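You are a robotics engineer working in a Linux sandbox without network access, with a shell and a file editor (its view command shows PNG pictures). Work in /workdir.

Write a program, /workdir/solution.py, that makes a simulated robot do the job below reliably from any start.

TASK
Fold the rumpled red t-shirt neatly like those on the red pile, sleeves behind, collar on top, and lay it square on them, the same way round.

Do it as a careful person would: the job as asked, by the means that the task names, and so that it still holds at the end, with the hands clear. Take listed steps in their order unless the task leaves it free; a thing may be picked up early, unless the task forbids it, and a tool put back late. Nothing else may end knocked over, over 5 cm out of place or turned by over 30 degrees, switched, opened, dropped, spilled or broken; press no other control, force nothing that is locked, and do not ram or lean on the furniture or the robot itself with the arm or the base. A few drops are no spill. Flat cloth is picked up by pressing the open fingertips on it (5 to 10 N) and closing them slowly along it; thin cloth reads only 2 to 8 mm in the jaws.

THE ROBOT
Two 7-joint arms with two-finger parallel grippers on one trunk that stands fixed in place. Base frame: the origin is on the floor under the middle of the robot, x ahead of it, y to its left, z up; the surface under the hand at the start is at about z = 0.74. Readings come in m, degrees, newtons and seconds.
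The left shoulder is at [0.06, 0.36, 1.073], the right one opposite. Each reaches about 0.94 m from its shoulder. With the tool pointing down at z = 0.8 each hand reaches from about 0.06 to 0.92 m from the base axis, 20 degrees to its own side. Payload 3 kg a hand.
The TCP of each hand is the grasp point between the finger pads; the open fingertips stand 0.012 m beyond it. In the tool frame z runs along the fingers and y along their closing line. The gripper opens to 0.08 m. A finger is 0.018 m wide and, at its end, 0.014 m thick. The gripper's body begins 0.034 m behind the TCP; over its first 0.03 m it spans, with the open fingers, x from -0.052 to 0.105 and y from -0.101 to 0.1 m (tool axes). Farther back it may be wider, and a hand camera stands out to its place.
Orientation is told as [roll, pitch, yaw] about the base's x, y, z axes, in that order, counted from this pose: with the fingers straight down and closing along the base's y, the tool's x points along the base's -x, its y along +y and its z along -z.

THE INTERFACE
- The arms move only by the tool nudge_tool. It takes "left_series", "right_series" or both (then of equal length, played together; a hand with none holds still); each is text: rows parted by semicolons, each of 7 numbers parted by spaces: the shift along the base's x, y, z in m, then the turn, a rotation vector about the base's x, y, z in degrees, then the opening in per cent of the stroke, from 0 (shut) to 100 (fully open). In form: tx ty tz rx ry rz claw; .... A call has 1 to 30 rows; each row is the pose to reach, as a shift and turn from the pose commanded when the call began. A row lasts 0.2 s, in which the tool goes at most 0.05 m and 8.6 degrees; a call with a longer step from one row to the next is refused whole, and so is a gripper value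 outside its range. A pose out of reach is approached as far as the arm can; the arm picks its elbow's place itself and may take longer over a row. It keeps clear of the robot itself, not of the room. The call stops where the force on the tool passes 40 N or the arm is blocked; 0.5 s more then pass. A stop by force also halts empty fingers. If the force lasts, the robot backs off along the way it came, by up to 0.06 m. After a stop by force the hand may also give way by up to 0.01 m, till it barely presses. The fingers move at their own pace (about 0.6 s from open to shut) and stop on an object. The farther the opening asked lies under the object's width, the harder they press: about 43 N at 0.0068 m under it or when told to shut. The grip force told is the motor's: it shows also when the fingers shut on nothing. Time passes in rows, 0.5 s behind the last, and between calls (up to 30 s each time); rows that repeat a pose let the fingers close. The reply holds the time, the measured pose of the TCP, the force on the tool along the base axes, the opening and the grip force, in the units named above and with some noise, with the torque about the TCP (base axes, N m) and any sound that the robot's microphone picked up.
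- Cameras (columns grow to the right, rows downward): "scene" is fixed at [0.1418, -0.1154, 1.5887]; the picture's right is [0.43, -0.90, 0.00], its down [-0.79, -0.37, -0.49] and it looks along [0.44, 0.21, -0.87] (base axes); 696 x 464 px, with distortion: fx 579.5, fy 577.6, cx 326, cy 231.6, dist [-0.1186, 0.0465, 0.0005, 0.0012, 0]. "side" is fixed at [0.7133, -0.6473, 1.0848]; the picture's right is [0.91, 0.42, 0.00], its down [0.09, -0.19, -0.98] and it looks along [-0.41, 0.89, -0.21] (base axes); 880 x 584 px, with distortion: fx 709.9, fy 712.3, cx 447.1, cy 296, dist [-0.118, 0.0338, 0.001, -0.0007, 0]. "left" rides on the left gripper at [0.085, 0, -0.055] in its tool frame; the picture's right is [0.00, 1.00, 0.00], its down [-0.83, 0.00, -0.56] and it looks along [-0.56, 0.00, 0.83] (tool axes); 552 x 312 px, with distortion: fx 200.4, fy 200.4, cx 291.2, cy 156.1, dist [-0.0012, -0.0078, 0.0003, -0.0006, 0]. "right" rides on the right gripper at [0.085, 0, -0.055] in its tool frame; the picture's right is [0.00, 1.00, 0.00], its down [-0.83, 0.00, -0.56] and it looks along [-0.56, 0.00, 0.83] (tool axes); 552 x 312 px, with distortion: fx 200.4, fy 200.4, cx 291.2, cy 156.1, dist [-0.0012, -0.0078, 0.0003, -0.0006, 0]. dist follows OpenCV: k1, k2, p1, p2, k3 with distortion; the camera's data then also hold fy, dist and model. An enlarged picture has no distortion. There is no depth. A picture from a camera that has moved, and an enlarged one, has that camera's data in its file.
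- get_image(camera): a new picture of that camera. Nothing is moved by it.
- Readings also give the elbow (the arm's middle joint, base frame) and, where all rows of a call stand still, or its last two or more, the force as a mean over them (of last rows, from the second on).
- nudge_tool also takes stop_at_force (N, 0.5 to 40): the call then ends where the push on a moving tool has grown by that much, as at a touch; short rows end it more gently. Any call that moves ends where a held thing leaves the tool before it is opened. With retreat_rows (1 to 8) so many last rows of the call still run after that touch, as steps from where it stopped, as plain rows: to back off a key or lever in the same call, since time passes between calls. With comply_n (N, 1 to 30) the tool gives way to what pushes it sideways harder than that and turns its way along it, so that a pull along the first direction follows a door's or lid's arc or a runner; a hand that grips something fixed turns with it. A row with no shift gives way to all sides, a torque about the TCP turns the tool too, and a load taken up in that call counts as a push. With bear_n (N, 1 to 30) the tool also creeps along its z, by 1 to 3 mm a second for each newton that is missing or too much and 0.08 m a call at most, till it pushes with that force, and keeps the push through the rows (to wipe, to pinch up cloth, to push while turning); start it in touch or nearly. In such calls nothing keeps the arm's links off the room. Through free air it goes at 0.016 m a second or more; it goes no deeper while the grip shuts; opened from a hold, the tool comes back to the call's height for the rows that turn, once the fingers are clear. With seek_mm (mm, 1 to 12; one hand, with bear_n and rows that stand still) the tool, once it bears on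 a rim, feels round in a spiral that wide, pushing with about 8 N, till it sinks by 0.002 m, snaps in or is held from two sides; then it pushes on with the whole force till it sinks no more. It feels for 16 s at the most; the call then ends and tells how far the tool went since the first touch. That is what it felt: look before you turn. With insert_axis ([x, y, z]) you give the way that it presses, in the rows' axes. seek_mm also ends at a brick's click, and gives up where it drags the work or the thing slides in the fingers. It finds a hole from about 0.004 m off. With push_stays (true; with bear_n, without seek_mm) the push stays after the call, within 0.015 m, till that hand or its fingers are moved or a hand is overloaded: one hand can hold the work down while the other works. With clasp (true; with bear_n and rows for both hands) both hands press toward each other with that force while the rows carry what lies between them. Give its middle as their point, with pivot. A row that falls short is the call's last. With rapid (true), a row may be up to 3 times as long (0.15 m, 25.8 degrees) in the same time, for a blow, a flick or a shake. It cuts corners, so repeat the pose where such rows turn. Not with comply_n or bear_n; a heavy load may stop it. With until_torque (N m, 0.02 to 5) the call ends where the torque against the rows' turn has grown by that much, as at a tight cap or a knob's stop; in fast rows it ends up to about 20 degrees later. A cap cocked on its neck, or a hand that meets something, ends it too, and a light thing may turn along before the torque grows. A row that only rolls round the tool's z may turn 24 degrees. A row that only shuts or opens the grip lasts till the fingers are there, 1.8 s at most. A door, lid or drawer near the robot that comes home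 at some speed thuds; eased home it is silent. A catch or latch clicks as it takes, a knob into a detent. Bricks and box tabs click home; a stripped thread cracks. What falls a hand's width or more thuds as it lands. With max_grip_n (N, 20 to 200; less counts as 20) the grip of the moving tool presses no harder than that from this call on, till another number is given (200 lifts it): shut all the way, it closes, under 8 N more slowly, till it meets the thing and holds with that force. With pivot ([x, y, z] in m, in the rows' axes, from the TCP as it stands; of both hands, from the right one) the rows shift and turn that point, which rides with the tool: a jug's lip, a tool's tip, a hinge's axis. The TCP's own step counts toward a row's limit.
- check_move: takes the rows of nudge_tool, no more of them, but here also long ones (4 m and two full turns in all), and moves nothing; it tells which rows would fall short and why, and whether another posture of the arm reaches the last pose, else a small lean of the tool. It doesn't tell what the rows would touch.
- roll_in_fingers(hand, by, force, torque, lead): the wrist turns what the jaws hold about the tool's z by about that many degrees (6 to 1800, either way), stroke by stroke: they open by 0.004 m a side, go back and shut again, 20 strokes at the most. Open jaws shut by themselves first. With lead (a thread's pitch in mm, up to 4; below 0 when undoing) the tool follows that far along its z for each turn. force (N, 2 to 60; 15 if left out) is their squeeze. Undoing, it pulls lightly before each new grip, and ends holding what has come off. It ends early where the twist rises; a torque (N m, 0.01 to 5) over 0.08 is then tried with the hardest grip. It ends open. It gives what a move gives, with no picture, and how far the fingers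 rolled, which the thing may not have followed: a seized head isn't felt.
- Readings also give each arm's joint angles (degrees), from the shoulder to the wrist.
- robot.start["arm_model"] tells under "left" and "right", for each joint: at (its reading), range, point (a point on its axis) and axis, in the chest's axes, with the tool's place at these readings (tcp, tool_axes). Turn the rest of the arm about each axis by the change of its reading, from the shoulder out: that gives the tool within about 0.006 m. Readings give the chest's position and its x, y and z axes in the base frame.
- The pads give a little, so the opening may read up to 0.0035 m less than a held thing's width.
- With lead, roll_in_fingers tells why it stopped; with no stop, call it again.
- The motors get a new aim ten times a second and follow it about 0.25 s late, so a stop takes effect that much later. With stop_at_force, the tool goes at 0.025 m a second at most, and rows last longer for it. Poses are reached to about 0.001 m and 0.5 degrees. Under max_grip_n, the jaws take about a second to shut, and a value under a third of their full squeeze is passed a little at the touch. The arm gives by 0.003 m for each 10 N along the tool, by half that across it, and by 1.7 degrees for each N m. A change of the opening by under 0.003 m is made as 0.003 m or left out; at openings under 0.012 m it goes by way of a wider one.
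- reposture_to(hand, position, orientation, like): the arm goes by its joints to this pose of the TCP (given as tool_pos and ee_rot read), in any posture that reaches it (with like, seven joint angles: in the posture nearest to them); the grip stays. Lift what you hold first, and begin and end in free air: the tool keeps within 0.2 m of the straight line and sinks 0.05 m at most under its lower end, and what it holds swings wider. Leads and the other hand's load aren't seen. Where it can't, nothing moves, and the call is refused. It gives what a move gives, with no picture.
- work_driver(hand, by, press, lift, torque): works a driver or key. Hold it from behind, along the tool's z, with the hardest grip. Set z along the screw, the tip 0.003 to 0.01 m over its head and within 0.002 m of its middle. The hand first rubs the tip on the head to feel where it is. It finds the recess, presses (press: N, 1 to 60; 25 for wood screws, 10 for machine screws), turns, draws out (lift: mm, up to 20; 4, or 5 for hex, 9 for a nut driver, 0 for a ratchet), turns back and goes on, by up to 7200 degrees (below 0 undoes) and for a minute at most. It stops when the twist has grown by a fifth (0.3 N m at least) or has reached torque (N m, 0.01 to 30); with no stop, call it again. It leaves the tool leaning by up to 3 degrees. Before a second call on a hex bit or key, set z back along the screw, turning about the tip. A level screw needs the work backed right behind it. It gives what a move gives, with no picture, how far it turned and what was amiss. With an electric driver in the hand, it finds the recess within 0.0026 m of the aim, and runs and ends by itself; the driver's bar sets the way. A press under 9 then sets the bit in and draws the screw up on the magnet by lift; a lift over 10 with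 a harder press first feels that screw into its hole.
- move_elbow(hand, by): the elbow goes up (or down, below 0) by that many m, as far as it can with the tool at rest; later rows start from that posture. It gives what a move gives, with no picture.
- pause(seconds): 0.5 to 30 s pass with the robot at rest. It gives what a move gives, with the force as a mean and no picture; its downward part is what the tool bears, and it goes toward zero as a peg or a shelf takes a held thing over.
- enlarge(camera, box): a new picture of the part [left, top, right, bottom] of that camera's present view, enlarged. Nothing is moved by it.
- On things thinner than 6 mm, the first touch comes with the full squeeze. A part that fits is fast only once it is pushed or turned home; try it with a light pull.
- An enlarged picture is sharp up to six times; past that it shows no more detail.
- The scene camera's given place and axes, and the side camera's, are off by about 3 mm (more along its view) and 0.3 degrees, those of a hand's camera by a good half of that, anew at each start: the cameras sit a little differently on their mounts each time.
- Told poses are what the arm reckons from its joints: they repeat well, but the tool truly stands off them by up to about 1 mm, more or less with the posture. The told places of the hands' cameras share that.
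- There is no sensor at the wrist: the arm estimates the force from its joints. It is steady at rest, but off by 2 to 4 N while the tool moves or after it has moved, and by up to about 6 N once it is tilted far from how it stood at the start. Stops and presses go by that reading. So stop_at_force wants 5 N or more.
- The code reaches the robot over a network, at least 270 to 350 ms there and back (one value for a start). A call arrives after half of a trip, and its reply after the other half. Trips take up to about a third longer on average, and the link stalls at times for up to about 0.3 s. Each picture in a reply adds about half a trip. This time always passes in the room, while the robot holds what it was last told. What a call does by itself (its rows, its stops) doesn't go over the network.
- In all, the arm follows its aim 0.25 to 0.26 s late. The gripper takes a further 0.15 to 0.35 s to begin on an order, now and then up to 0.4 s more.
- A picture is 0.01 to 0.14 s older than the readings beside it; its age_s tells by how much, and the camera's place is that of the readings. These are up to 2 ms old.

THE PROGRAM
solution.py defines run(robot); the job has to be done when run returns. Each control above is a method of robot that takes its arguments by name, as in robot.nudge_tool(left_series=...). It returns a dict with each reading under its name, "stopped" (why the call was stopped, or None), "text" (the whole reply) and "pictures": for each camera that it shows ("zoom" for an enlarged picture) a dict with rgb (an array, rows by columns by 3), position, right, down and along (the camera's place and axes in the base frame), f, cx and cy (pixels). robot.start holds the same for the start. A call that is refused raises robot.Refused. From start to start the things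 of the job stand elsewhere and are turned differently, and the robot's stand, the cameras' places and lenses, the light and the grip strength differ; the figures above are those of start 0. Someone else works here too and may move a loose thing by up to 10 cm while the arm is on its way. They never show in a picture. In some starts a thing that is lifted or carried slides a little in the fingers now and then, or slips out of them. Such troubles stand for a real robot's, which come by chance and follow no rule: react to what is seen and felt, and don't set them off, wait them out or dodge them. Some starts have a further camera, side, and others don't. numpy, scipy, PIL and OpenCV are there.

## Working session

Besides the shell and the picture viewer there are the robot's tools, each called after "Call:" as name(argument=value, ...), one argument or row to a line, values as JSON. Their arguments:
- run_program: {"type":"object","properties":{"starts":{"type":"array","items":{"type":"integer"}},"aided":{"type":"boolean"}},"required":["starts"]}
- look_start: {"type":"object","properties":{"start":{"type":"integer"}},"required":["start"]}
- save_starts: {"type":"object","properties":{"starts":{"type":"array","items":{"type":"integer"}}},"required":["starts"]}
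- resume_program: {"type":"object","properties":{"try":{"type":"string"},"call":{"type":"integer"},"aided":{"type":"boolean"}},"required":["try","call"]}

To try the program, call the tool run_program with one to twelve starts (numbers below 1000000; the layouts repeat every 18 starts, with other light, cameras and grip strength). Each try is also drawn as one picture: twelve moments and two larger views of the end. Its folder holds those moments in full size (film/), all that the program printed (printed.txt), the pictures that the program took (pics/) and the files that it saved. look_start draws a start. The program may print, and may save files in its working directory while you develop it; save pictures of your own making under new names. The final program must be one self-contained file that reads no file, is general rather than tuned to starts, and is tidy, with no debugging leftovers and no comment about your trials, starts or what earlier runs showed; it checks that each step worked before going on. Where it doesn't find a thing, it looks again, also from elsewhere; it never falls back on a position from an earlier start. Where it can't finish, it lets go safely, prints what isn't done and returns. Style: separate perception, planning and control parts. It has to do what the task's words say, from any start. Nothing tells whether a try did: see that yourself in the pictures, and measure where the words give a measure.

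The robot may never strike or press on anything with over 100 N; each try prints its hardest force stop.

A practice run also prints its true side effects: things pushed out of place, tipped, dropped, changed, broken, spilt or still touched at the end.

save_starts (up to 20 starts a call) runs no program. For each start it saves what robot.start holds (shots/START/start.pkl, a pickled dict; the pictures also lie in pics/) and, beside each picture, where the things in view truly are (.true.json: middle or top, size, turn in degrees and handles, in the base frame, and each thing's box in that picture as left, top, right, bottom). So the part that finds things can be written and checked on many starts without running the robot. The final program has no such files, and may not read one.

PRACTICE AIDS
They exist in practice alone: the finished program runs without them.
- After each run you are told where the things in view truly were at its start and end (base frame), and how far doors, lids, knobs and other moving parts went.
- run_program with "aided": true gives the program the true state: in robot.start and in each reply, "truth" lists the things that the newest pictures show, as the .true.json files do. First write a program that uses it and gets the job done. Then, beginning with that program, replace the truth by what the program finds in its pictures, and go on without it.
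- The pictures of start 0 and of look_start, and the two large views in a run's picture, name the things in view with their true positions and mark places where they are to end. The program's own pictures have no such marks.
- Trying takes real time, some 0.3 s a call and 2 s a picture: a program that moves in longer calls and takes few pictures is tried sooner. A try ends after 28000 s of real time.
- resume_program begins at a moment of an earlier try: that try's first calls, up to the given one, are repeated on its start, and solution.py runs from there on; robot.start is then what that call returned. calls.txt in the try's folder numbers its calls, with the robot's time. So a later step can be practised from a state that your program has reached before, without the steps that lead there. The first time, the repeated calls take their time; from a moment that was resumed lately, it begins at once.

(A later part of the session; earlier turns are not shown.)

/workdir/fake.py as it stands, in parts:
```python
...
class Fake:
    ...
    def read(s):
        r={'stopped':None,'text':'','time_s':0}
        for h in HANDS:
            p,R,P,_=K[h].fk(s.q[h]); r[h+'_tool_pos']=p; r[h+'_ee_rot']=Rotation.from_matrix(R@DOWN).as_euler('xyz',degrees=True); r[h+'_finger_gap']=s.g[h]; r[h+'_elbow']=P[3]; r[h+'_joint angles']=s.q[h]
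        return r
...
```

```bash
cd /workdir && for r in 421 439 420; do echo "== $r"; grep -n -B3 "out of reach" runs/045_start$r/log.txt | head -8 | cut -c1-420; done; for r in 412 416 414 420 421 439; do grep -A1 "^> plan_side_hang" runs/045_start$r/log.txt | python3 -c "
import sys,re
L=sys.stdin.read().split('\n')
for l in L:
    if l.startswith('> plan_side_hang'):
        n=[float(x) for x in re.findall(r'-?\d+\.\d+',l)[:14]]
        d=((n[0]-n[7])**2+(n[1]-n[8])**2)**.5
        if d<0.2: print('$r',l[18:125],'span %.3f'%d)
"; done | head -40
```

```text
== 421
480-[carry_out] t=539.8 real=2321 
481-    l 0.736 -0.028 0.815 | -136 -2 -3 | F -1 -1 -0 | gap 2.5 | el 0.37 0.27 1.10 | q 4 75 52 55 -51 70 -90
482-    r 0.690 -0.166 0.808 | 64 9 7 | F 1 2 -0 | gap 4.2 | el 0.30 -0.27 1.27 | q 20 38 -3 109 14 24 -59
483:    !! ['left hand out of reach, approached as far as the arm can: row 19 (row 19: the arm would meet the other arm; short by 0.01 m and 3.0 degrees)', 'the left forearm leant on something, up to 9 N']
== 439
211-[hang_and_lay] t=223.0 real=897 
212-    l 0.524 -0.084 0.989 | -51 7 -6 | F -0 0 -1 | gap 3.6 | el 0.18 0.24 1.35 | q 46 16 -2 112 0 42 -7
213-    r 0.598 -0.200 0.996 | 133 -5 3 | F -1 0 -1 | gap 3.6 | el 0.23 -0.45 1.34 | q -54 29 76 117 -27 62 -98
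214:    !! ['left hand out of reach, approached as far as the arm can: row 7 (row 7: the arm would meet the other arm; short by 0.033 m and 3.0 degrees)']
== 420
427-[hang_and_lay] t=460.5 real=1984 
428-    l 0.487 -0.022 0.930 | -24 12 0 | F -0 -1 2 | gap 2.9 | el 0.17 0.26 1.36 | q 43 12 0 128 -15 32 31
429-    r 0.630 -0.111 0.948 | 137 -0 -0 | F 0 0 -1 | gap 2.7 | el 0.25 -0.32 1.34 | q 3 22 22 109 -11 50 -107
430:    !! ['left hand out of reach, approached as far as the arm can: row 7 (row 7: the arm would meet the other arm; short by 0.011 m and 3.0 degrees)']
412 [{l:(0.512 0.010 0.758 43.131 10.947 10.255 42.000), r:(0.622 -0.094 0.758 134.650 -7.028 7.114 42.000)} {r span 0.151
412 [{l:(0.511 0.010 0.758 44.060 10.779 10.431 42.000), r:(0.622 -0.094 0.758 135.435 -7.125 7.017 42.000)} {r span 0.152
412 [{l:(0.622 -0.094 0.758 -44.565 7.125 -7.017 42.000), r:(0.515 -0.211 0.758 42.876 10.992 10.206 42.000)} { span 0.159
412 [{l:(0.622 -0.094 0.758 -45.715 6.982 -7.159 42.000), r:(0.517 -0.211 0.758 41.286 11.271 9.897 42.000)} {l span 0.157
412 [{l:(0.478 0.002 0.758 -32.859 12.600 -8.139 42.000), r:(0.622 -0.094 0.758 134.285 -6.982 7.159 42.000)} { span 0.173
412 [{l:(0.801 -0.046 0.758 -189.419 24.663 -4.091 42.000), r:(0.620 -0.098 0.758 -7.426 14.874 -1.939 42.000)} span 0.188
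412 [{l:(0.799 -0.045 0.758 -183.853 24.944 -1.680 42.000), r:(0.621 -0.097 0.758 -8.025 14.853 -2.094 42.000)} span 0.185
412 [{l:(0.455 -0.162 0.758 -33.758 8.314 -5.557 42.000), r:(0.565 -0.300 0.758 72.426 3.019 9.533 42.000)} {l: span 0.176
416 [{l:(0.556 0.054 0.758 -59.666 5.050 -8.631 42.000), r:(0.638 -0.058 0.758 44.128 7.178 6.963 42.000)} {l:l span 0.139
416 [{l:(0.557 0.054 0.758 -58.583 5.213 -8.534 42.000), r:(0.423 -0.034 0.758 33.230 12.547 8.220 42.000)} {l: span 0.160
414 [{l:(0.630 -0.020 0.758 -218.137 -7.865 6.175 42.000), r:(0.507 -0.147 0.758 29.842 13.011 7.464 42.000)} { span 0.177
414 [{l:(0.430 -0.130 0.758 -8.720 9.884 -1.516 42.000), r:(0.497 -0.277 0.758 199.103 -9.449 -3.273 42.000)} { span 0.162
414 [{l:(0.431 -0.130 0.758 -10.425 9.835 -1.809 42.000), r:(0.497 -0.277 0.758 199.385 -9.433 -3.319 42.000)}  span 0.161
414 [{l:(0.419 -0.135 0.758 -131.181 -6.584 -7.526 42.000), r:(0.481 -0.306 0.758 117.904 -4.680 8.837 42.000)} span 0.182
414 [{l:(0.419 -0.135 0.758 -131.181 -6.584 -7.526 42.000), r:(0.497 -0.277 0.758 199.385 -9.433 -3.319 42.000) span 0.162
414 [{l:(0.418 -0.135 0.758 -129.432 -6.352 -7.724 42.000), r:(0.481 -0.307 0.758 117.660 -4.642 8.857 42.000)} span 0.183
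414 [{l:(0.598 -0.152 0.758 -104.905 -3.858 -14.495 42.000), r:(0.788 -0.164 0.758 184.563 -7.476 -0.597 42.000 span 0.190
414 [{l:(0.599 -0.153 0.758 -104.264 -3.696 -14.538 42.000), r:(0.789 -0.163 0.758 187.292 -7.439 -0.952 42.000 span 0.190
420 [{l:(0.509 0.158 0.758 -54.996 5.736 -8.191 42.000), r:(0.595 0.005 0.758 116.134 -4.405 8.978 42.000)} {l: span 0.176
421 [{l:(0.665 0.003 0.758 -76.337 2.362 -9.717 42.000), r:(0.596 -0.153 0.758 153.398 -8.941 4.478 42.000)} {r span 0.171
421 [{l:(0.757 0.180 0.758 -94.433 -0.773 -9.970 42.000), r:(0.685 0.036 0.758 69.182 3.554 9.347 42.000)} {r:l span 0.161
421 [{l:(0.735 0.165 0.758 -209.801 -8.678 4.970 42.000), r:(0.579 0.087 0.758 33.670 12.484 8.316 42.000)} {l: span 0.174
421 [{l:(0.772 -0.057 0.758 -167.016 21.925 5.055 42.000), r:(0.581 -0.112 0.758 -31.283 12.819 -7.789 42.000)} span 0.199
421 [{l:(0.772 -0.058 0.758 -168.108 22.017 4.636 42.000), r:(0.580 -0.112 0.758 -31.627 12.772 -7.866 42.000)} span 0.199
421 [{l:(0.671 0.022 0.758 -35.708 8.120 -5.836 42.000), r:(0.579 -0.108 0.758 58.373 5.244 8.515 42.000)} {l:l span 0.159
421 [{l:(0.653 -0.012 0.758 -59.046 5.143 -8.576 42.000), r:(0.705 -0.166 0.758 184.514 -9.969 -0.787 42.000)}  span 0.163
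421 [{l:(0.613 0.186 0.758 -27.052 8.906 -4.548 42.000), r:(0.530 0.011 0.758 16.897 9.568 2.906 42.000)} {l:l[ span 0.194
421 [{l:(0.800 -0.066 0.758 -45.315 10.548 -10.665 42.000), r:(0.700 -0.180 0.758 62.026 7.036 13.247 42.000)}  span 0.152
421 [{l:(0.664 0.025 0.758 -40.141 11.467 -9.670 42.000), r:(0.800 -0.066 0.758 89.685 0.082 15.000 42.000)} {r span 0.164
421 [{l:(0.599 0.015 0.758 -110.910 -5.353 -14.012 42.000), r:(0.780 -0.058 0.758 119.461 0.000 0.000 42.000)}  span 0.195
439 [{l:(0.582 -0.099 0.758 -40.509 11.404 -9.744 42.000), r:(0.697 -0.187 0.758 150.639 -8.716 4.903 42.000)}  span 0.145
439 [{l:(0.672 0.114 0.758 -113.945 -6.088 -13.709 42.000), r:(0.816 -0.002 0.758 174.734 24.895 -2.294 42.000) span 0.185
439 [{l:(0.744 0.148 0.758 -76.026 2.415 -9.704 42.000), r:(0.653 -0.028 0.758 25.277 9.043 4.270 42.000)} {l:l span 0.198
439 [{l:(0.677 0.019 0.758 -77.036 2.243 -9.745 42.000), r:(0.617 -0.167 0.758 50.279 6.391 7.692 42.000)} {l:l span 0.195
```

```bash
cd /workdir; ls; wc -l src/*.py; cat build.sh; cat src/a_head.py
```

```text
bt.py
bt2.py
build.sh
cast.py
dev
dry.py
el.py
ev.py
fake.py
fk.sh
fp.py
fv.py
heaps.py
hl.py
hv.py
hv2.py
kin.py
last.py
lg.sh
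lm.py
lowv.py
mkres.py
mont.py
nk.py
ob.py
ortho.py
ov.py
pe.py
pf.py
pics
pics.py
pk.py
pl.py
pt.py
rp.py
runs
seq.py
shots
solution.py
sq.py
src
src_026
src_029
src_033
src_034
src_036
src_039
src_043
st.py
start0
sub.py
sw.py
te.py
tp1.py
tp2.py
tr.py
tt.py
tv.py
tvw.py
util.py
view
vv.py
   70 src/a_head.py
  413 src/b_see.py
  373 src/c_plan.py
  159 src/d_ctl.py
  242 src/e_job.py
 1257 total
#!/bin/bash
cd /workdir; cat src/a_head.py src/b_see.py src/c_plan.py src/d_ctl.py src/e_job.py "$@" > solution.py; python3 -c "import solution"
"""Fold a rumpled t-shirt and lay it on the pile of folded ones.

The shirt is hung up and laid out until it lies flat and face down. Its sides are then folded over its back, its
collar end over its hem, and the left hand carries the packet to the pile. A hand camera checks every step.

Lengths are in metres, angles in degrees, and places in the robot's base frame unless said otherwise.
"""
from collections import namedtuple
from contextlib import suppress
from itertools import chain, permutations

import cv2
import numpy as np
from scipy import ndimage
from scipy.spatial import cKDTree
from scipy.spatial.transform import Rotation

TABLE_Z = 0.74
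CLOTH_Z, PILE_Z = TABLE_Z + 0.005, TABLE_Z + 0.04
HANDS = ("left", "right")
SIDE = {"left": 1, "right": -1}
OTHER = {"left": "right", "right": "left"}


# ---------------------------------------------------------------------------------------------------------------------
# Geometry
# ---------------------------------------------------------------------------------------------------------------------

def unit(angle):
    return np.array([np.cos(np.radians(angle)), np.sin(np.radians(angle))])


def heading(vector):
    return np.degrees(np.arctan2(vector[1], vector[0]))


def wrap(angle):
    return (angle + 180) % 360 - 180


def distance(a, b):
    return float(np.linalg.norm(np.subtract(a, b)))


def at(point, z):
    return np.array([point[0], point[1], z])


def sample(corners, step=0.004):
    """Evenly spaced points along a polyline."""
    corners = np.asarray(corners, float)
    along = np.r_[0, np.cumsum(np.linalg.norm(np.diff(corners, axis=0), axis=1))]
    marks = np.linspace(0, along[-1], max(2, round(along[-1] / step) + 1))
    return np.column_stack([np.interp(marks, along, column) for column in corners.T])


class Frame(namedtuple("Frame", "origin angle")):
    """A frame on the table: its first axis points along the angle, its second to the left of that."""

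    @property
    def axes(self):
        return np.array([unit(self.angle), unit(self.angle + 90)])

    def world(self, local):
        return self.origin + np.asarray(local, float) @ self.axes

    def local(self, world):
        return (np.asarray(world, float) - self.origin) @ self.axes.T
```

```bash
cd /workdir; cat src/c_plan.py
```

```text
# ---------------------------------------------------------------------------------------------------------------------
# Planning
# ---------------------------------------------------------------------------------------------------------------------

# A pose is an array: the place of the TCP, the yaw, the fingers' lean as a level vector, and the opening in per cent.
PLACE, HEIGHT, YAW, LEAN, OPENING = slice(0, 3), 2, 3, slice(4, 6), 6

TOUCH = 0.018           # height of the TCP from which a pinch starts to press
BITE = 0.006            # a pinch closes this far inside the cloth's edge
DEEP_BITE = 0.011       # or this far, to get the layers that lie under it too
GATHERED = 0.018        # the cloth that a pinch draws into the jaws
PINCH_OPENING, RELEASE_OPENING = 42, 45
FINGER_SPAN = 0.048     # between the fingertips' middles at that opening
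CAMERA = np.array([-0.085, 0, 0.055])       # from the TCP of an upright hand with no yaw
SIDE_BY_SIDE = {"left": -90, "right": 90}   # yaws at which the hands close along x, cameras apart
ROBOT_SHOULDER = {hand: np.array([0.06, 0.36 * SIDE[hand], 1.073]) for hand in HANDS}
UPPER_ARM, FOREARM = 0.327, 0.393
LOW_REACH, HIGH_REACH, INNER_REACH = 0.85, 0.915, 0.36
ELBOW_ROOM = 0.39       # the left elbow stays within this y, clear of what stands beside the robot

# The shirt is folded with its collar near on the left, so that neither arm has to reach over the other hand.
FOLDING_ANGLES = 135, 142, 149

# A two-handed or one-handed move with cloth: where each hand pinches, its path, and the heading it leaves along.
Move = namedtuple("Move", "pinches paths onward")


def pose(point, z, yaw, opening=0, lean=(0, 0)):
    return np.array([point[0], point[1], z, yaw, lean[0], lean[1], opening], float)


def changed(start, shift=(0, 0), rise=0, opening=None):
    end = start + np.r_[shift, rise, 0, 0, 0, 0]
    if opening is not None:
        end[OPENING] = opening
    return end


def rotation(target):
    lean_x, lean_y = target[LEAN]
    tilt = Rotation.from_rotvec([lean_y, -lean_x, 0], degrees=True)
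    return tilt * Rotation.from_euler("z", target[YAW], degrees=True)


def bearing(hand, point):
    return heading(point[:2] - ROBOT_SHOULDER[hand][:2])


def reach_margin(hand, target):
    """How far the arm stays from being stretched, from being folded up and from bending its wrist back; negative
    beyond these limits."""
    back = rotation(target).apply([0, 0, 1])
    flange = target[PLACE] + 0.207 * back - ROBOT_SHOULDER[hand]
    towards = np.array([-flange @ back, np.linalg.norm(np.cross(flange, back)) - 0.088])
    wrist = np.linalg.norm(towards)
    forearm = np.degrees(np.arccos(min((FOREARM ** 2 + wrist ** 2 - UPPER_ARM ** 2) / (2 * FOREARM * wrist), 1)))
    return min(0.702 - wrist, wrist - 0.245, (heading(towards) - forearm - 3) / 500)


def clears_table(target):
    """Whether the gripper's body and camera stay above the table."""
    body = rotation(target).apply([(x, y, 0.034) for x in (-0.105, 0.052) for y in (-0.1, 0.1)])
    return target[HEIGHT] + body[:, 2].min() > TABLE_Z + 0.01


def posture(hand, target):
    """Joint angles with the elbow straight above the arm, where it keeps clear of the room."""
    direction = bearing(hand, target)
    return [-SIDE[hand] * direction, 15, 0, 120, 0, 45, SIDE[hand] * (target[YAW] - direction)]


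def leaned(hand, target, toward, wish=0, least=-15, most=25):
    """The pose with its fingers leaning along a heading, as near to the wished angle as reach allows."""
    options = [pose(target, target[HEIGHT], target[YAW], target[OPENING], angle * unit(toward))
               for angle in sorted(np.arange(least, most + 1, 2.5), key=lambda a: abs(a - wish))]
    return max(options, key=lambda option: (clears_table(option), min(reach_margin(hand, option), 0)))


def reachable(hand, target, most=30):
    return leaned(hand, target, bearing(hand, target), most=most)


def in_reach(hand, target):
    return target if reach_margin(hand, target) >= 0 else reachable(hand, target)


def within_reach(poses):
    return all(reach_margin(hand, target) >= 0 for hand, target in poses.items())


def alike(poses, others):
    return all(distance(poses[hand][:2], others[hand][:2]) < 0.05 for hand in poses)


def lifted(hand, start, rise):
    """A pose above another. Close to the shoulder it lies further out, or the elbow would swing back into the room."""
    out = max(0.42 - distance(start[:2], ROBOT_SHOULDER[hand][:2]), 0)
    return in_reach(hand, changed(start, out * unit(bearing(hand, start)), rise))


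def closing_yaw(hand, point, line, near):
    """The yaw within the wrist's range at which the fingers close along a line, nearest to a given yaw."""
    yaws = wrap(line - 90) + np.arange(-360, 361, 180)
    wrist = SIDE[hand] * (yaws - bearing(hand, point))
    return min(yaws[(wrist > -198) & (wrist < 105)], key=lambda yaw: abs(yaw - near))


def on_table(point, site):
    """The nearest point at which the fingers have the table under them."""
    return np.array([max(point[0], site.near + 0.01), point[1]])


def over_edge(top, site):
    """Whether a shoulder lies too close to the table's edge to be pinched."""
    return min(edge.point[0] for edge in top.edges.values()) < site.near + 0.005


def up_from_hem(hand, corner, least):
    """How far up its side a hem corner is pinched: further where the corner itself is out of reach."""
    return np.clip(least + 1.5 * (distance(corner, ROBOT_SHOULDER[hand][:2]) - LOW_REACH), least, 0.07)


def pinch_pose(hand, point, inward, near_yaw, wish=0, thickness=0, floor=TABLE_Z):
    """A pinch that closes along a heading, with the inner fingertip on cloth of some thickness and the outer one on
    the floor. Beyond that the hand leans only about the closing line: a positive lean lowers its camera. At the end
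    of its reach it also turns the line."""
    options = []
    for turn in (0, 15, -15, 30, -30, 45, -45):
        yaw = closing_yaw(hand, point, inward + turn, near_yaw)
        upright = pose(point, floor + TOUCH + thickness, yaw, PINCH_OPENING)
        options.append(leaned(hand, upright, yaw, wish, least=-25, most=15))
        options[-1][LEAN] += np.degrees(thickness / FINGER_SPAN) * unit(inward + turn)
    return max(options, key=lambda option: min(reach_margin(hand, option), 0))


def pair_pinches(points, lines):
    """Pinches for both hands that will be side by side once their line is turned along y. Hands that are close
    together lean apart, and one that has the other arm reaching past it leans back."""
    turn = wrap(90 - heading(points["left"] - points["right"]))
    span = distance(*points.values())
    apart, passing = 10 if span < 0.2 else 0, 40 if span < 0.27 else 52
    return {hand: pinch_pose(hand, points[hand], lines[hand], SIDE_BY_SIDE[hand] - turn,
                             15 if -SIDE[hand] * turn > passing else apart) for hand in HANDS}


def viewpoint(hand, point, height):
    """A pose from which the hand's camera looks down on a point, past the open fingers."""
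    target = pose((0, 0), 0, SIDE_BY_SIDE[hand], 100, (0, 15 * SIDE[hand]))
    target[PLACE] = at(point + (0, 0.06 * SIDE[hand]), TABLE_Z + height) - rotation(target).apply(CAMERA)
    target[:2] = max(target[0], 0.36), SIDE[hand] * max(SIDE[hand] * target[1], -0.15)
    while reach_margin(hand, target) < 0 and target[0] > 0.36:
        target[0] -= 0.01
    return target


def parking(hand):
    return pose((0.42, 0.32 * SIDE[hand]), 1.16, SIDE_BY_SIDE[hand], 100)


def best_frame(site, angles, footprint, reaches):
    """Where a footprint lies clear on the table with some of its points (hand, point, limit) in reach. The first of
    the angles is preferred."""
    origins = np.stack(np.meshgrid(np.arange(0.2, 0.9, 0.005), np.arange(-0.4, 0.4, 0.005)), axis=-1).reshape(-1, 2)
    options = []
    for angle in angles:
        turned = Frame(0, angle)
        low, high = origins + turned.world(footprint).min(axis=0), origins + turned.world(footprint).max(axis=0)
        clearance = np.minimum(low[:, 1] - site.right, site.left - high[:, 1])
        cost = (np.maximum(site.near + 0.015 - low[:, 0], 0) + 2 * np.maximum(0.03 - clearance, 0)
                + 0.1 * np.maximum(0.07 - clearance, 0) + 0.0003 * abs(angle - angles[0]))
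        for hand, point, limit in reaches:
            way = np.linalg.norm(origins + turned.world(point) - ROBOT_SHOULDER[hand][:2], axis=1)
            cost += 3 * np.maximum(way - limit, 0) + 3 * np.maximum(INNER_REACH - way, 0) + 0.02 * way ** 4
        cost += np.maximum(0.315 - low[:, 0], 0)
        options.append((cost.min(), Frame(origins[cost.argmin()], angle)))
    return min(options, key=lambda option: option[0])[1]


def lay_profile(drop):
    """Way gone and height over the surface for a hand that lays down what hangs from it."""
    return [(0, drop + 0.045), (0, drop + 0.005), (0.035, drop - 0.055), (drop - 0.068, 0.06), (drop + 0.01, 0.022)]


def lay_pose(hand, point, height, turn):
    return reachable(hand, pose(point, TABLE_Z + height, SIDE_BY_SIDE[hand] + turn), most=30 if height < 0.1 else 65)


def plan_side_hang(cuff, hem, site):
    """Hangs the shirt by a cuff and a hem corner and lays it out away from the robot."""
    cuff_hand = "left" if cuff.point[1] > hem.point[1] else "right"
    hem_hand, side = OTHER[cuff_hand], SIDE[cuff_hand]
    up = up_from_hem(hem_hand, hem.point, 0.009)
    points = {cuff_hand: on_table(cuff.point + 0.011 * unit(cuff.along) + BITE * unit(cuff.inward), site),
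              hem_hand: on_table(hem.point + 0.008 * unit(hem.along) + up * unit(hem.inward), site)}
    pinches = pair_pinches(points, {cuff_hand: cuff.inward, hem_hand: hem.along})
    profile = lay_profile(0.425)
    travel = profile[-1][0]
    footprint = np.array([(-0.035, 0), (0.11, 0), (0.28, 0.07), (0.47, 0.01), (0.38, -0.30), (0.11, -0.24)]) * (1, side)
    frame = best_frame(site, side * np.array([20, 10, 0]), footprint,
                       [(cuff_hand, (0, 0), HIGH_REACH), (cuff_hand, footprint[3], LOW_REACH - 0.02),
                        (hem_hand, footprint[4], LOW_REACH - 0.02), (hem_hand, footprint[1], LOW_REACH)])
    span = min(0.288, 1.3 * distance(*points.values()))
    paths = {cuff_hand: [lay_pose(cuff_hand, frame.world((way, 0)), height, frame.angle) for way, height in profile],
             hem_hand: [lay_pose(hem_hand, frame.world((way - 0.09 * way / travel, -span * side)),
                                 height - 0.05 * (1 - way / travel), frame.angle) for way, height in profile]}
    return Move(pinches, paths, frame.angle)


def plan_shoulder_hang(top, site):
    """Hangs the shirt by its shoulders and lays it out towards the robot, where it is to be folded."""
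    angle = heading(top.edges[1].point - top.edges[-1].point) - 90
    left_side = 1 if abs(wrap(angle)) < 90 else -1
    edges = {hand: top.edges[left_side * SIDE[hand]] for hand in HANDS}
    points = {hand: on_table(edge.point - BITE * unit(edge.outward), site) for hand, edge in edges.items()}
    pinches = pair_pinches(points, {hand: angle + 180 + np.clip(wrap(edge.outward - angle), -45, 45)
                                    for hand, edge in edges.items()})
    across = min(distance(*points.values()) / 2 + 0.008, HANGER[1])
    profile = [(way - LENGTH - 0.022, height) for way, height in lay_profile(LENGTH + HANGER[0])]
    footprint = [(along, side * out) for side in (1, -1) for along, out in [*TOP_EDGE[-4:], (-LENGTH, HALF_WIDTH)]]
    goal = best_frame(site, FOLDING_ANGLES, footprint,
                      [("left", (-LENGTH, -across), HIGH_REACH), ("right", (-LENGTH + 0.05, -HALF_WIDTH), LOW_REACH),
                       ("left", (-0.12, 0.2), LOW_REACH), ("right", (profile[-1][0], across), LOW_REACH)])
    paths = {hand: [lay_pose(hand, goal.world((along, -SIDE[hand] * across)), height, goal.angle - 180)
                    for along, height in profile] for hand in HANDS}
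    return Move(pinches, paths, goal.angle)


def arc(hand, start, point, rise):
    """Poses that carry a pinched edge over a fold to a point."""
    poses = []
    for angle in np.linspace(0, np.pi, 9)[1:]:
        step = (1 - np.cos(angle)) / 2 * (at(point, TABLE_Z + 0.026) - start[PLACE])
        poses.append(in_reach(hand, changed(start, step[:2], step[2] + rise * np.sin(angle), 0)))
    return poses


def room(point, right):
    """How far a point lies to the left of the right arm, and that direction."""
    aside = unit(bearing("right", right) + 90)
    return (point - ROBOT_SHOULDER["right"])[:2] @ aside, aside


def give_room(left, right):
    """The left hand's pose, leaned away from the right forearm where that reaches closely past it."""
    gap, aside = room(left[PLACE] + rotation(left).apply([0, 0, 0.25]), right)
    lean = np.clip(np.degrees((0.19 - gap) / 0.25), 0, 18)
    return pose(left, left[HEIGHT], left[YAW], left[OPENING], left[LEAN] - lean * aside)


def plan_side_fold(shirt, body, width, site):
    """Folds a side over the back by its sleeve and its hem corner, for a packet of some width. The second side makes
    up for what the first came out too wide or too narrow. Where the right arm is in its way, the left hand waits."""
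    frame, side = body.frame, -1 if 1 in body.folded else 1
    local = frame.local(shirt.outline) * (1, side)
    sleeve = local[(local[:, 0] > -0.17) & (local[:, 0] < -0.105)]
    up = up_from_hem("right", frame.world((-LENGTH, side * HALF_WIDTH)), 0.014)
    hem = frame.local(shirt.edge_near(frame.world((-LENGTH + up, side * (HALF_WIDTH + 0.01)))).point) * (1, side)
    inward, pinches, paths = frame.angle - 90 * side, {}, {}
    for hand, edge, yaw, wish, line in (
            ("left", sleeve[sleeve[:, 1].argmax()], frame.angle - 180, 15, width / 2 + 0.008),
            ("right", hem, frame.angle, 0, width / 2 + 0.001)):
        point = on_table(frame.world((edge - (0, BITE)) * (1, side)), site)
        along, across = frame.local(point) * (1, side) + (0, BITE)
        if body.folded:
            first_side = -local[np.abs(local[:, 0] - along) < 0.04, 1].min()
            line = np.clip(width + 0.003 - first_side, line - 0.012, line + 0.012)
        flap = max(across - line, 0.03)
        pinches[hand] = pinch_pose(hand, point, inward, yaw, wish)
        goal = frame.world((along, side * (across - 2 * flap + GATHERED)))
        paths[hand] = arc(hand, pinches[hand], goal, 0.72 * (flap - 0.012))
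    left, right = paths["left"], paths["right"]
    if room(left[-1][PLACE], right[-1])[0] > 0.15:
        paths["left"] = [give_room(*poses) for poses in zip(left, right)]
    else:
        paths["left"] = [*np.linspace(changed(pinches["left"], opening=0), left[1], len(right) + 1)[1:], *left[2:]]
    return Move(pinches, paths, inward)


def plan_half_fold(strip, frame, site):
    """Folds the collar end over the hem, by the shoulders. A strip whose hem is out of reach is drawn nearer first.
    The hands lean apart, and the left one is turned in to keep its forearm from the right one."""
    local = frame.local(strip.outline)
    top = local[(local[:, 0] > -0.08) & (local[:, 0] < -0.04), 1]
    draw = max(0, distance(frame.world((-0.34, -0.07)), ROBOT_SHOULDER["left"][:2]) - 0.795)
    onward, pinches, paths = frame.angle - 180, {}, {}
    for hand, turn, inset, wish in ("left", -20, 0.011, 15), ("right", 0, 0.016, 10):
        side = -SIDE[hand]
        across = side * max(np.max(side * top) - inset, 0.066)
        aside = np.abs(local[:, 1] - across)
        along = local[aside < max(aside.min(), 0.002) + 0.001, 0].max()
        point = on_table(frame.world((along - DEEP_BITE, across)), site)
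        pinches[hand] = pinch_pose(hand, point, onward + turn, SIDE_BY_SIDE[hand] + onward, wish, 0.004)
        drawn = changed(pinches[hand], draw * unit(frame.angle), 0.012, 0)
        goal = frame.world((draw - LENGTH - along + GATHERED, across + CREEP))
        paths[hand] = [drawn, *arc(hand, drawn, goal, 0.116)]
    return Move(pinches, paths, onward)


# A packet drawn by a corner follows like a trailer, with its axle this far behind the hand and its collar this far
# round from the course. Its top half creeps a little towards the hand, and it follows a share of the hand's swing.
TRAILER, LEAD, CREEP, OVERSTEER = 0.15, 140, 0.007, 0.38
# The axle's way still to go, the hand's height over the table, and how much nearer that brings the hand to the axle.
# The hand is highest where the packet's far half climbs the pile, which it would otherwise push along.
CLIMB = np.array([(0, 0.15, 0.05), (0.04, 0.145, 0.047), (0.085, 0.12, 0.035), (0.14, 0.085, 0.018),
                  (0.225, 0.075, 0.015), (0.30, 0.035, 0)])


def fold_corner(packet, pile, side):
    """The left hand's pinch at a corner of a packet's fold. It starts high wherever a finger might meet the pile."""
    point = packet.frame.world((DEEP_BITE, side * (packet.width / 2 - 0.015)))
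    by_pile = cv2.pointPolygonTest(pile.corners(FINGER_SPAN).astype(np.float32), tuple(point), False) > 0
    return pinch_pose("left", point, packet.frame.angle, packet.frame.angle + 90 * side, thickness=0.009,
                      floor=PILE_Z if by_pile else TABLE_Z)


def towing_path(packet, pinch, end, course, site):
    """Poses that tow a packet to the pile, on a curve that ends along a course as straight as there is room for."""
    first, last = pinch[:2] - TRAILER * unit(packet.frame.angle + LEAD), end - TRAILER * unit(course)

    def holding(point, height, direction):
        yaw = min(pinch[YAW] + wrap(direction - LEAD - packet.frame.angle), bearing("left", point) + 105)
        return reachable("left", pose(point, TABLE_Z + height, yaw))

    share = np.linspace(0, 1, 31)[:, None]
    for run_up in np.linspace(min(0.3, 0.6 * distance(first, last)), 0.03, 12):
        bend = last - run_up * unit(course)
        track = (1 - share) ** 2 * first + 2 * share * (1 - share) * bend + share ** 2 * last
        directions = heading(((1 - share) * (bend - first) + share * (last - bend)).T)
        to_go = np.r_[np.cumsum(np.linalg.norm(np.diff(track[::-1], axis=0), axis=1))[::-1], 0]
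        heights, nearer = (np.interp(to_go, CLIMB[:, 0], CLIMB[:, k]) for k in (1, 2))
        path = [holding(axle + (TRAILER - near) * unit(direction), height, direction)
                for axle, near, height, direction in zip(track, nearer, heights, directions)][2:]
        if all(reach_margin("left", step) >= 0 and step[0] < site.far - 0.13 for step in path):
            break
    return path + [holding(end - back * unit(course), height, course) for back, height in ((0.02, 0.11), (0, 0.07))]


def plan_transfer(packet, pile, site):
    """Draws the packet onto the pile by the left corner of its fold. The hand's swing round the outside of the curve
    turns the packet further, which the course allows for."""
    pinch, course = fold_corner(packet, pile, 1), pile.frame.angle + LEAD
    end = packet.laid_on(pile).frame.world(packet.frame.local(pinch[:2]) + (GATHERED, CREEP / 2))
    before = min(towing_path(packet, pinch, end, course, site), key=lambda step: abs(distance(step[:2], end) - 0.16))
    swing = np.clip(wrap(heading(end - before[:2]) - course), -25, 25)
    path = towing_path(packet, pinch, end, course - OVERSTEER * swing, site)
    return Move({"left": pinch}, {"left": [changed(pinch, opening=0), *path]}, pile.frame.angle + 180)


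def plan_take_off(packet, pile, site):
    """Draws the packet off the pile by the right corner of its fold, back to the middle of the table."""
    pinch = fold_corner(packet, pile, -1)
    start, end = pinch[:2], np.array([site.near + 0.2, site.left - 0.32])
    path = [reachable("left", pose(start + share * (end - start), TABLE_Z + height, pinch[YAW]))
            for share, height in ((0.05, 0.11), (0.2, 0.16), (0.6, 0.1), (1, 0.035))]
    return Move({"left": pinch}, {"left": path}, heading(end - start))


def plan_tug(packet, pile):
    """Draws the corner of the fold that lags most to its place on the pile, and a little further where the other
    corner is well beyond its own. Gives None where pulling doesn't help."""
    lags = (packet.laid_on(pile).corners() - packet.corners())[:2] @ pile.frame.axes.T
    pulls = {side: np.array([min(along - max(ahead - 0.008, 0) / 2, 0), side * max(side * across, 0)])
             for side, (along, across), ahead in zip((1, -1), lags, lags[::-1, 0])}
    side = max(pulls, key=lambda key: np.linalg.norm(pulls[key]))
    if np.linalg.norm(pulls[side]) < 0.01:
        return None
    pinch = fold_corner(packet, pile, side)
    end = pinch[:2] + (pulls[side] + (GATHERED, 0)) @ pile.frame.axes
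    yaw = min(pinch[YAW] + wrap(pile.frame.angle - packet.frame.angle), bearing("left", end) + 100)
    path = [changed(pinch, rise=0.015, opening=0), pose(end, PILE_Z + 0.045, yaw), pose(end, PILE_Z + 0.03, yaw)]
    return Move({"left": pinch}, {"left": [in_reach("left", step) for step in path]}, pile.frame.angle + 180)
```

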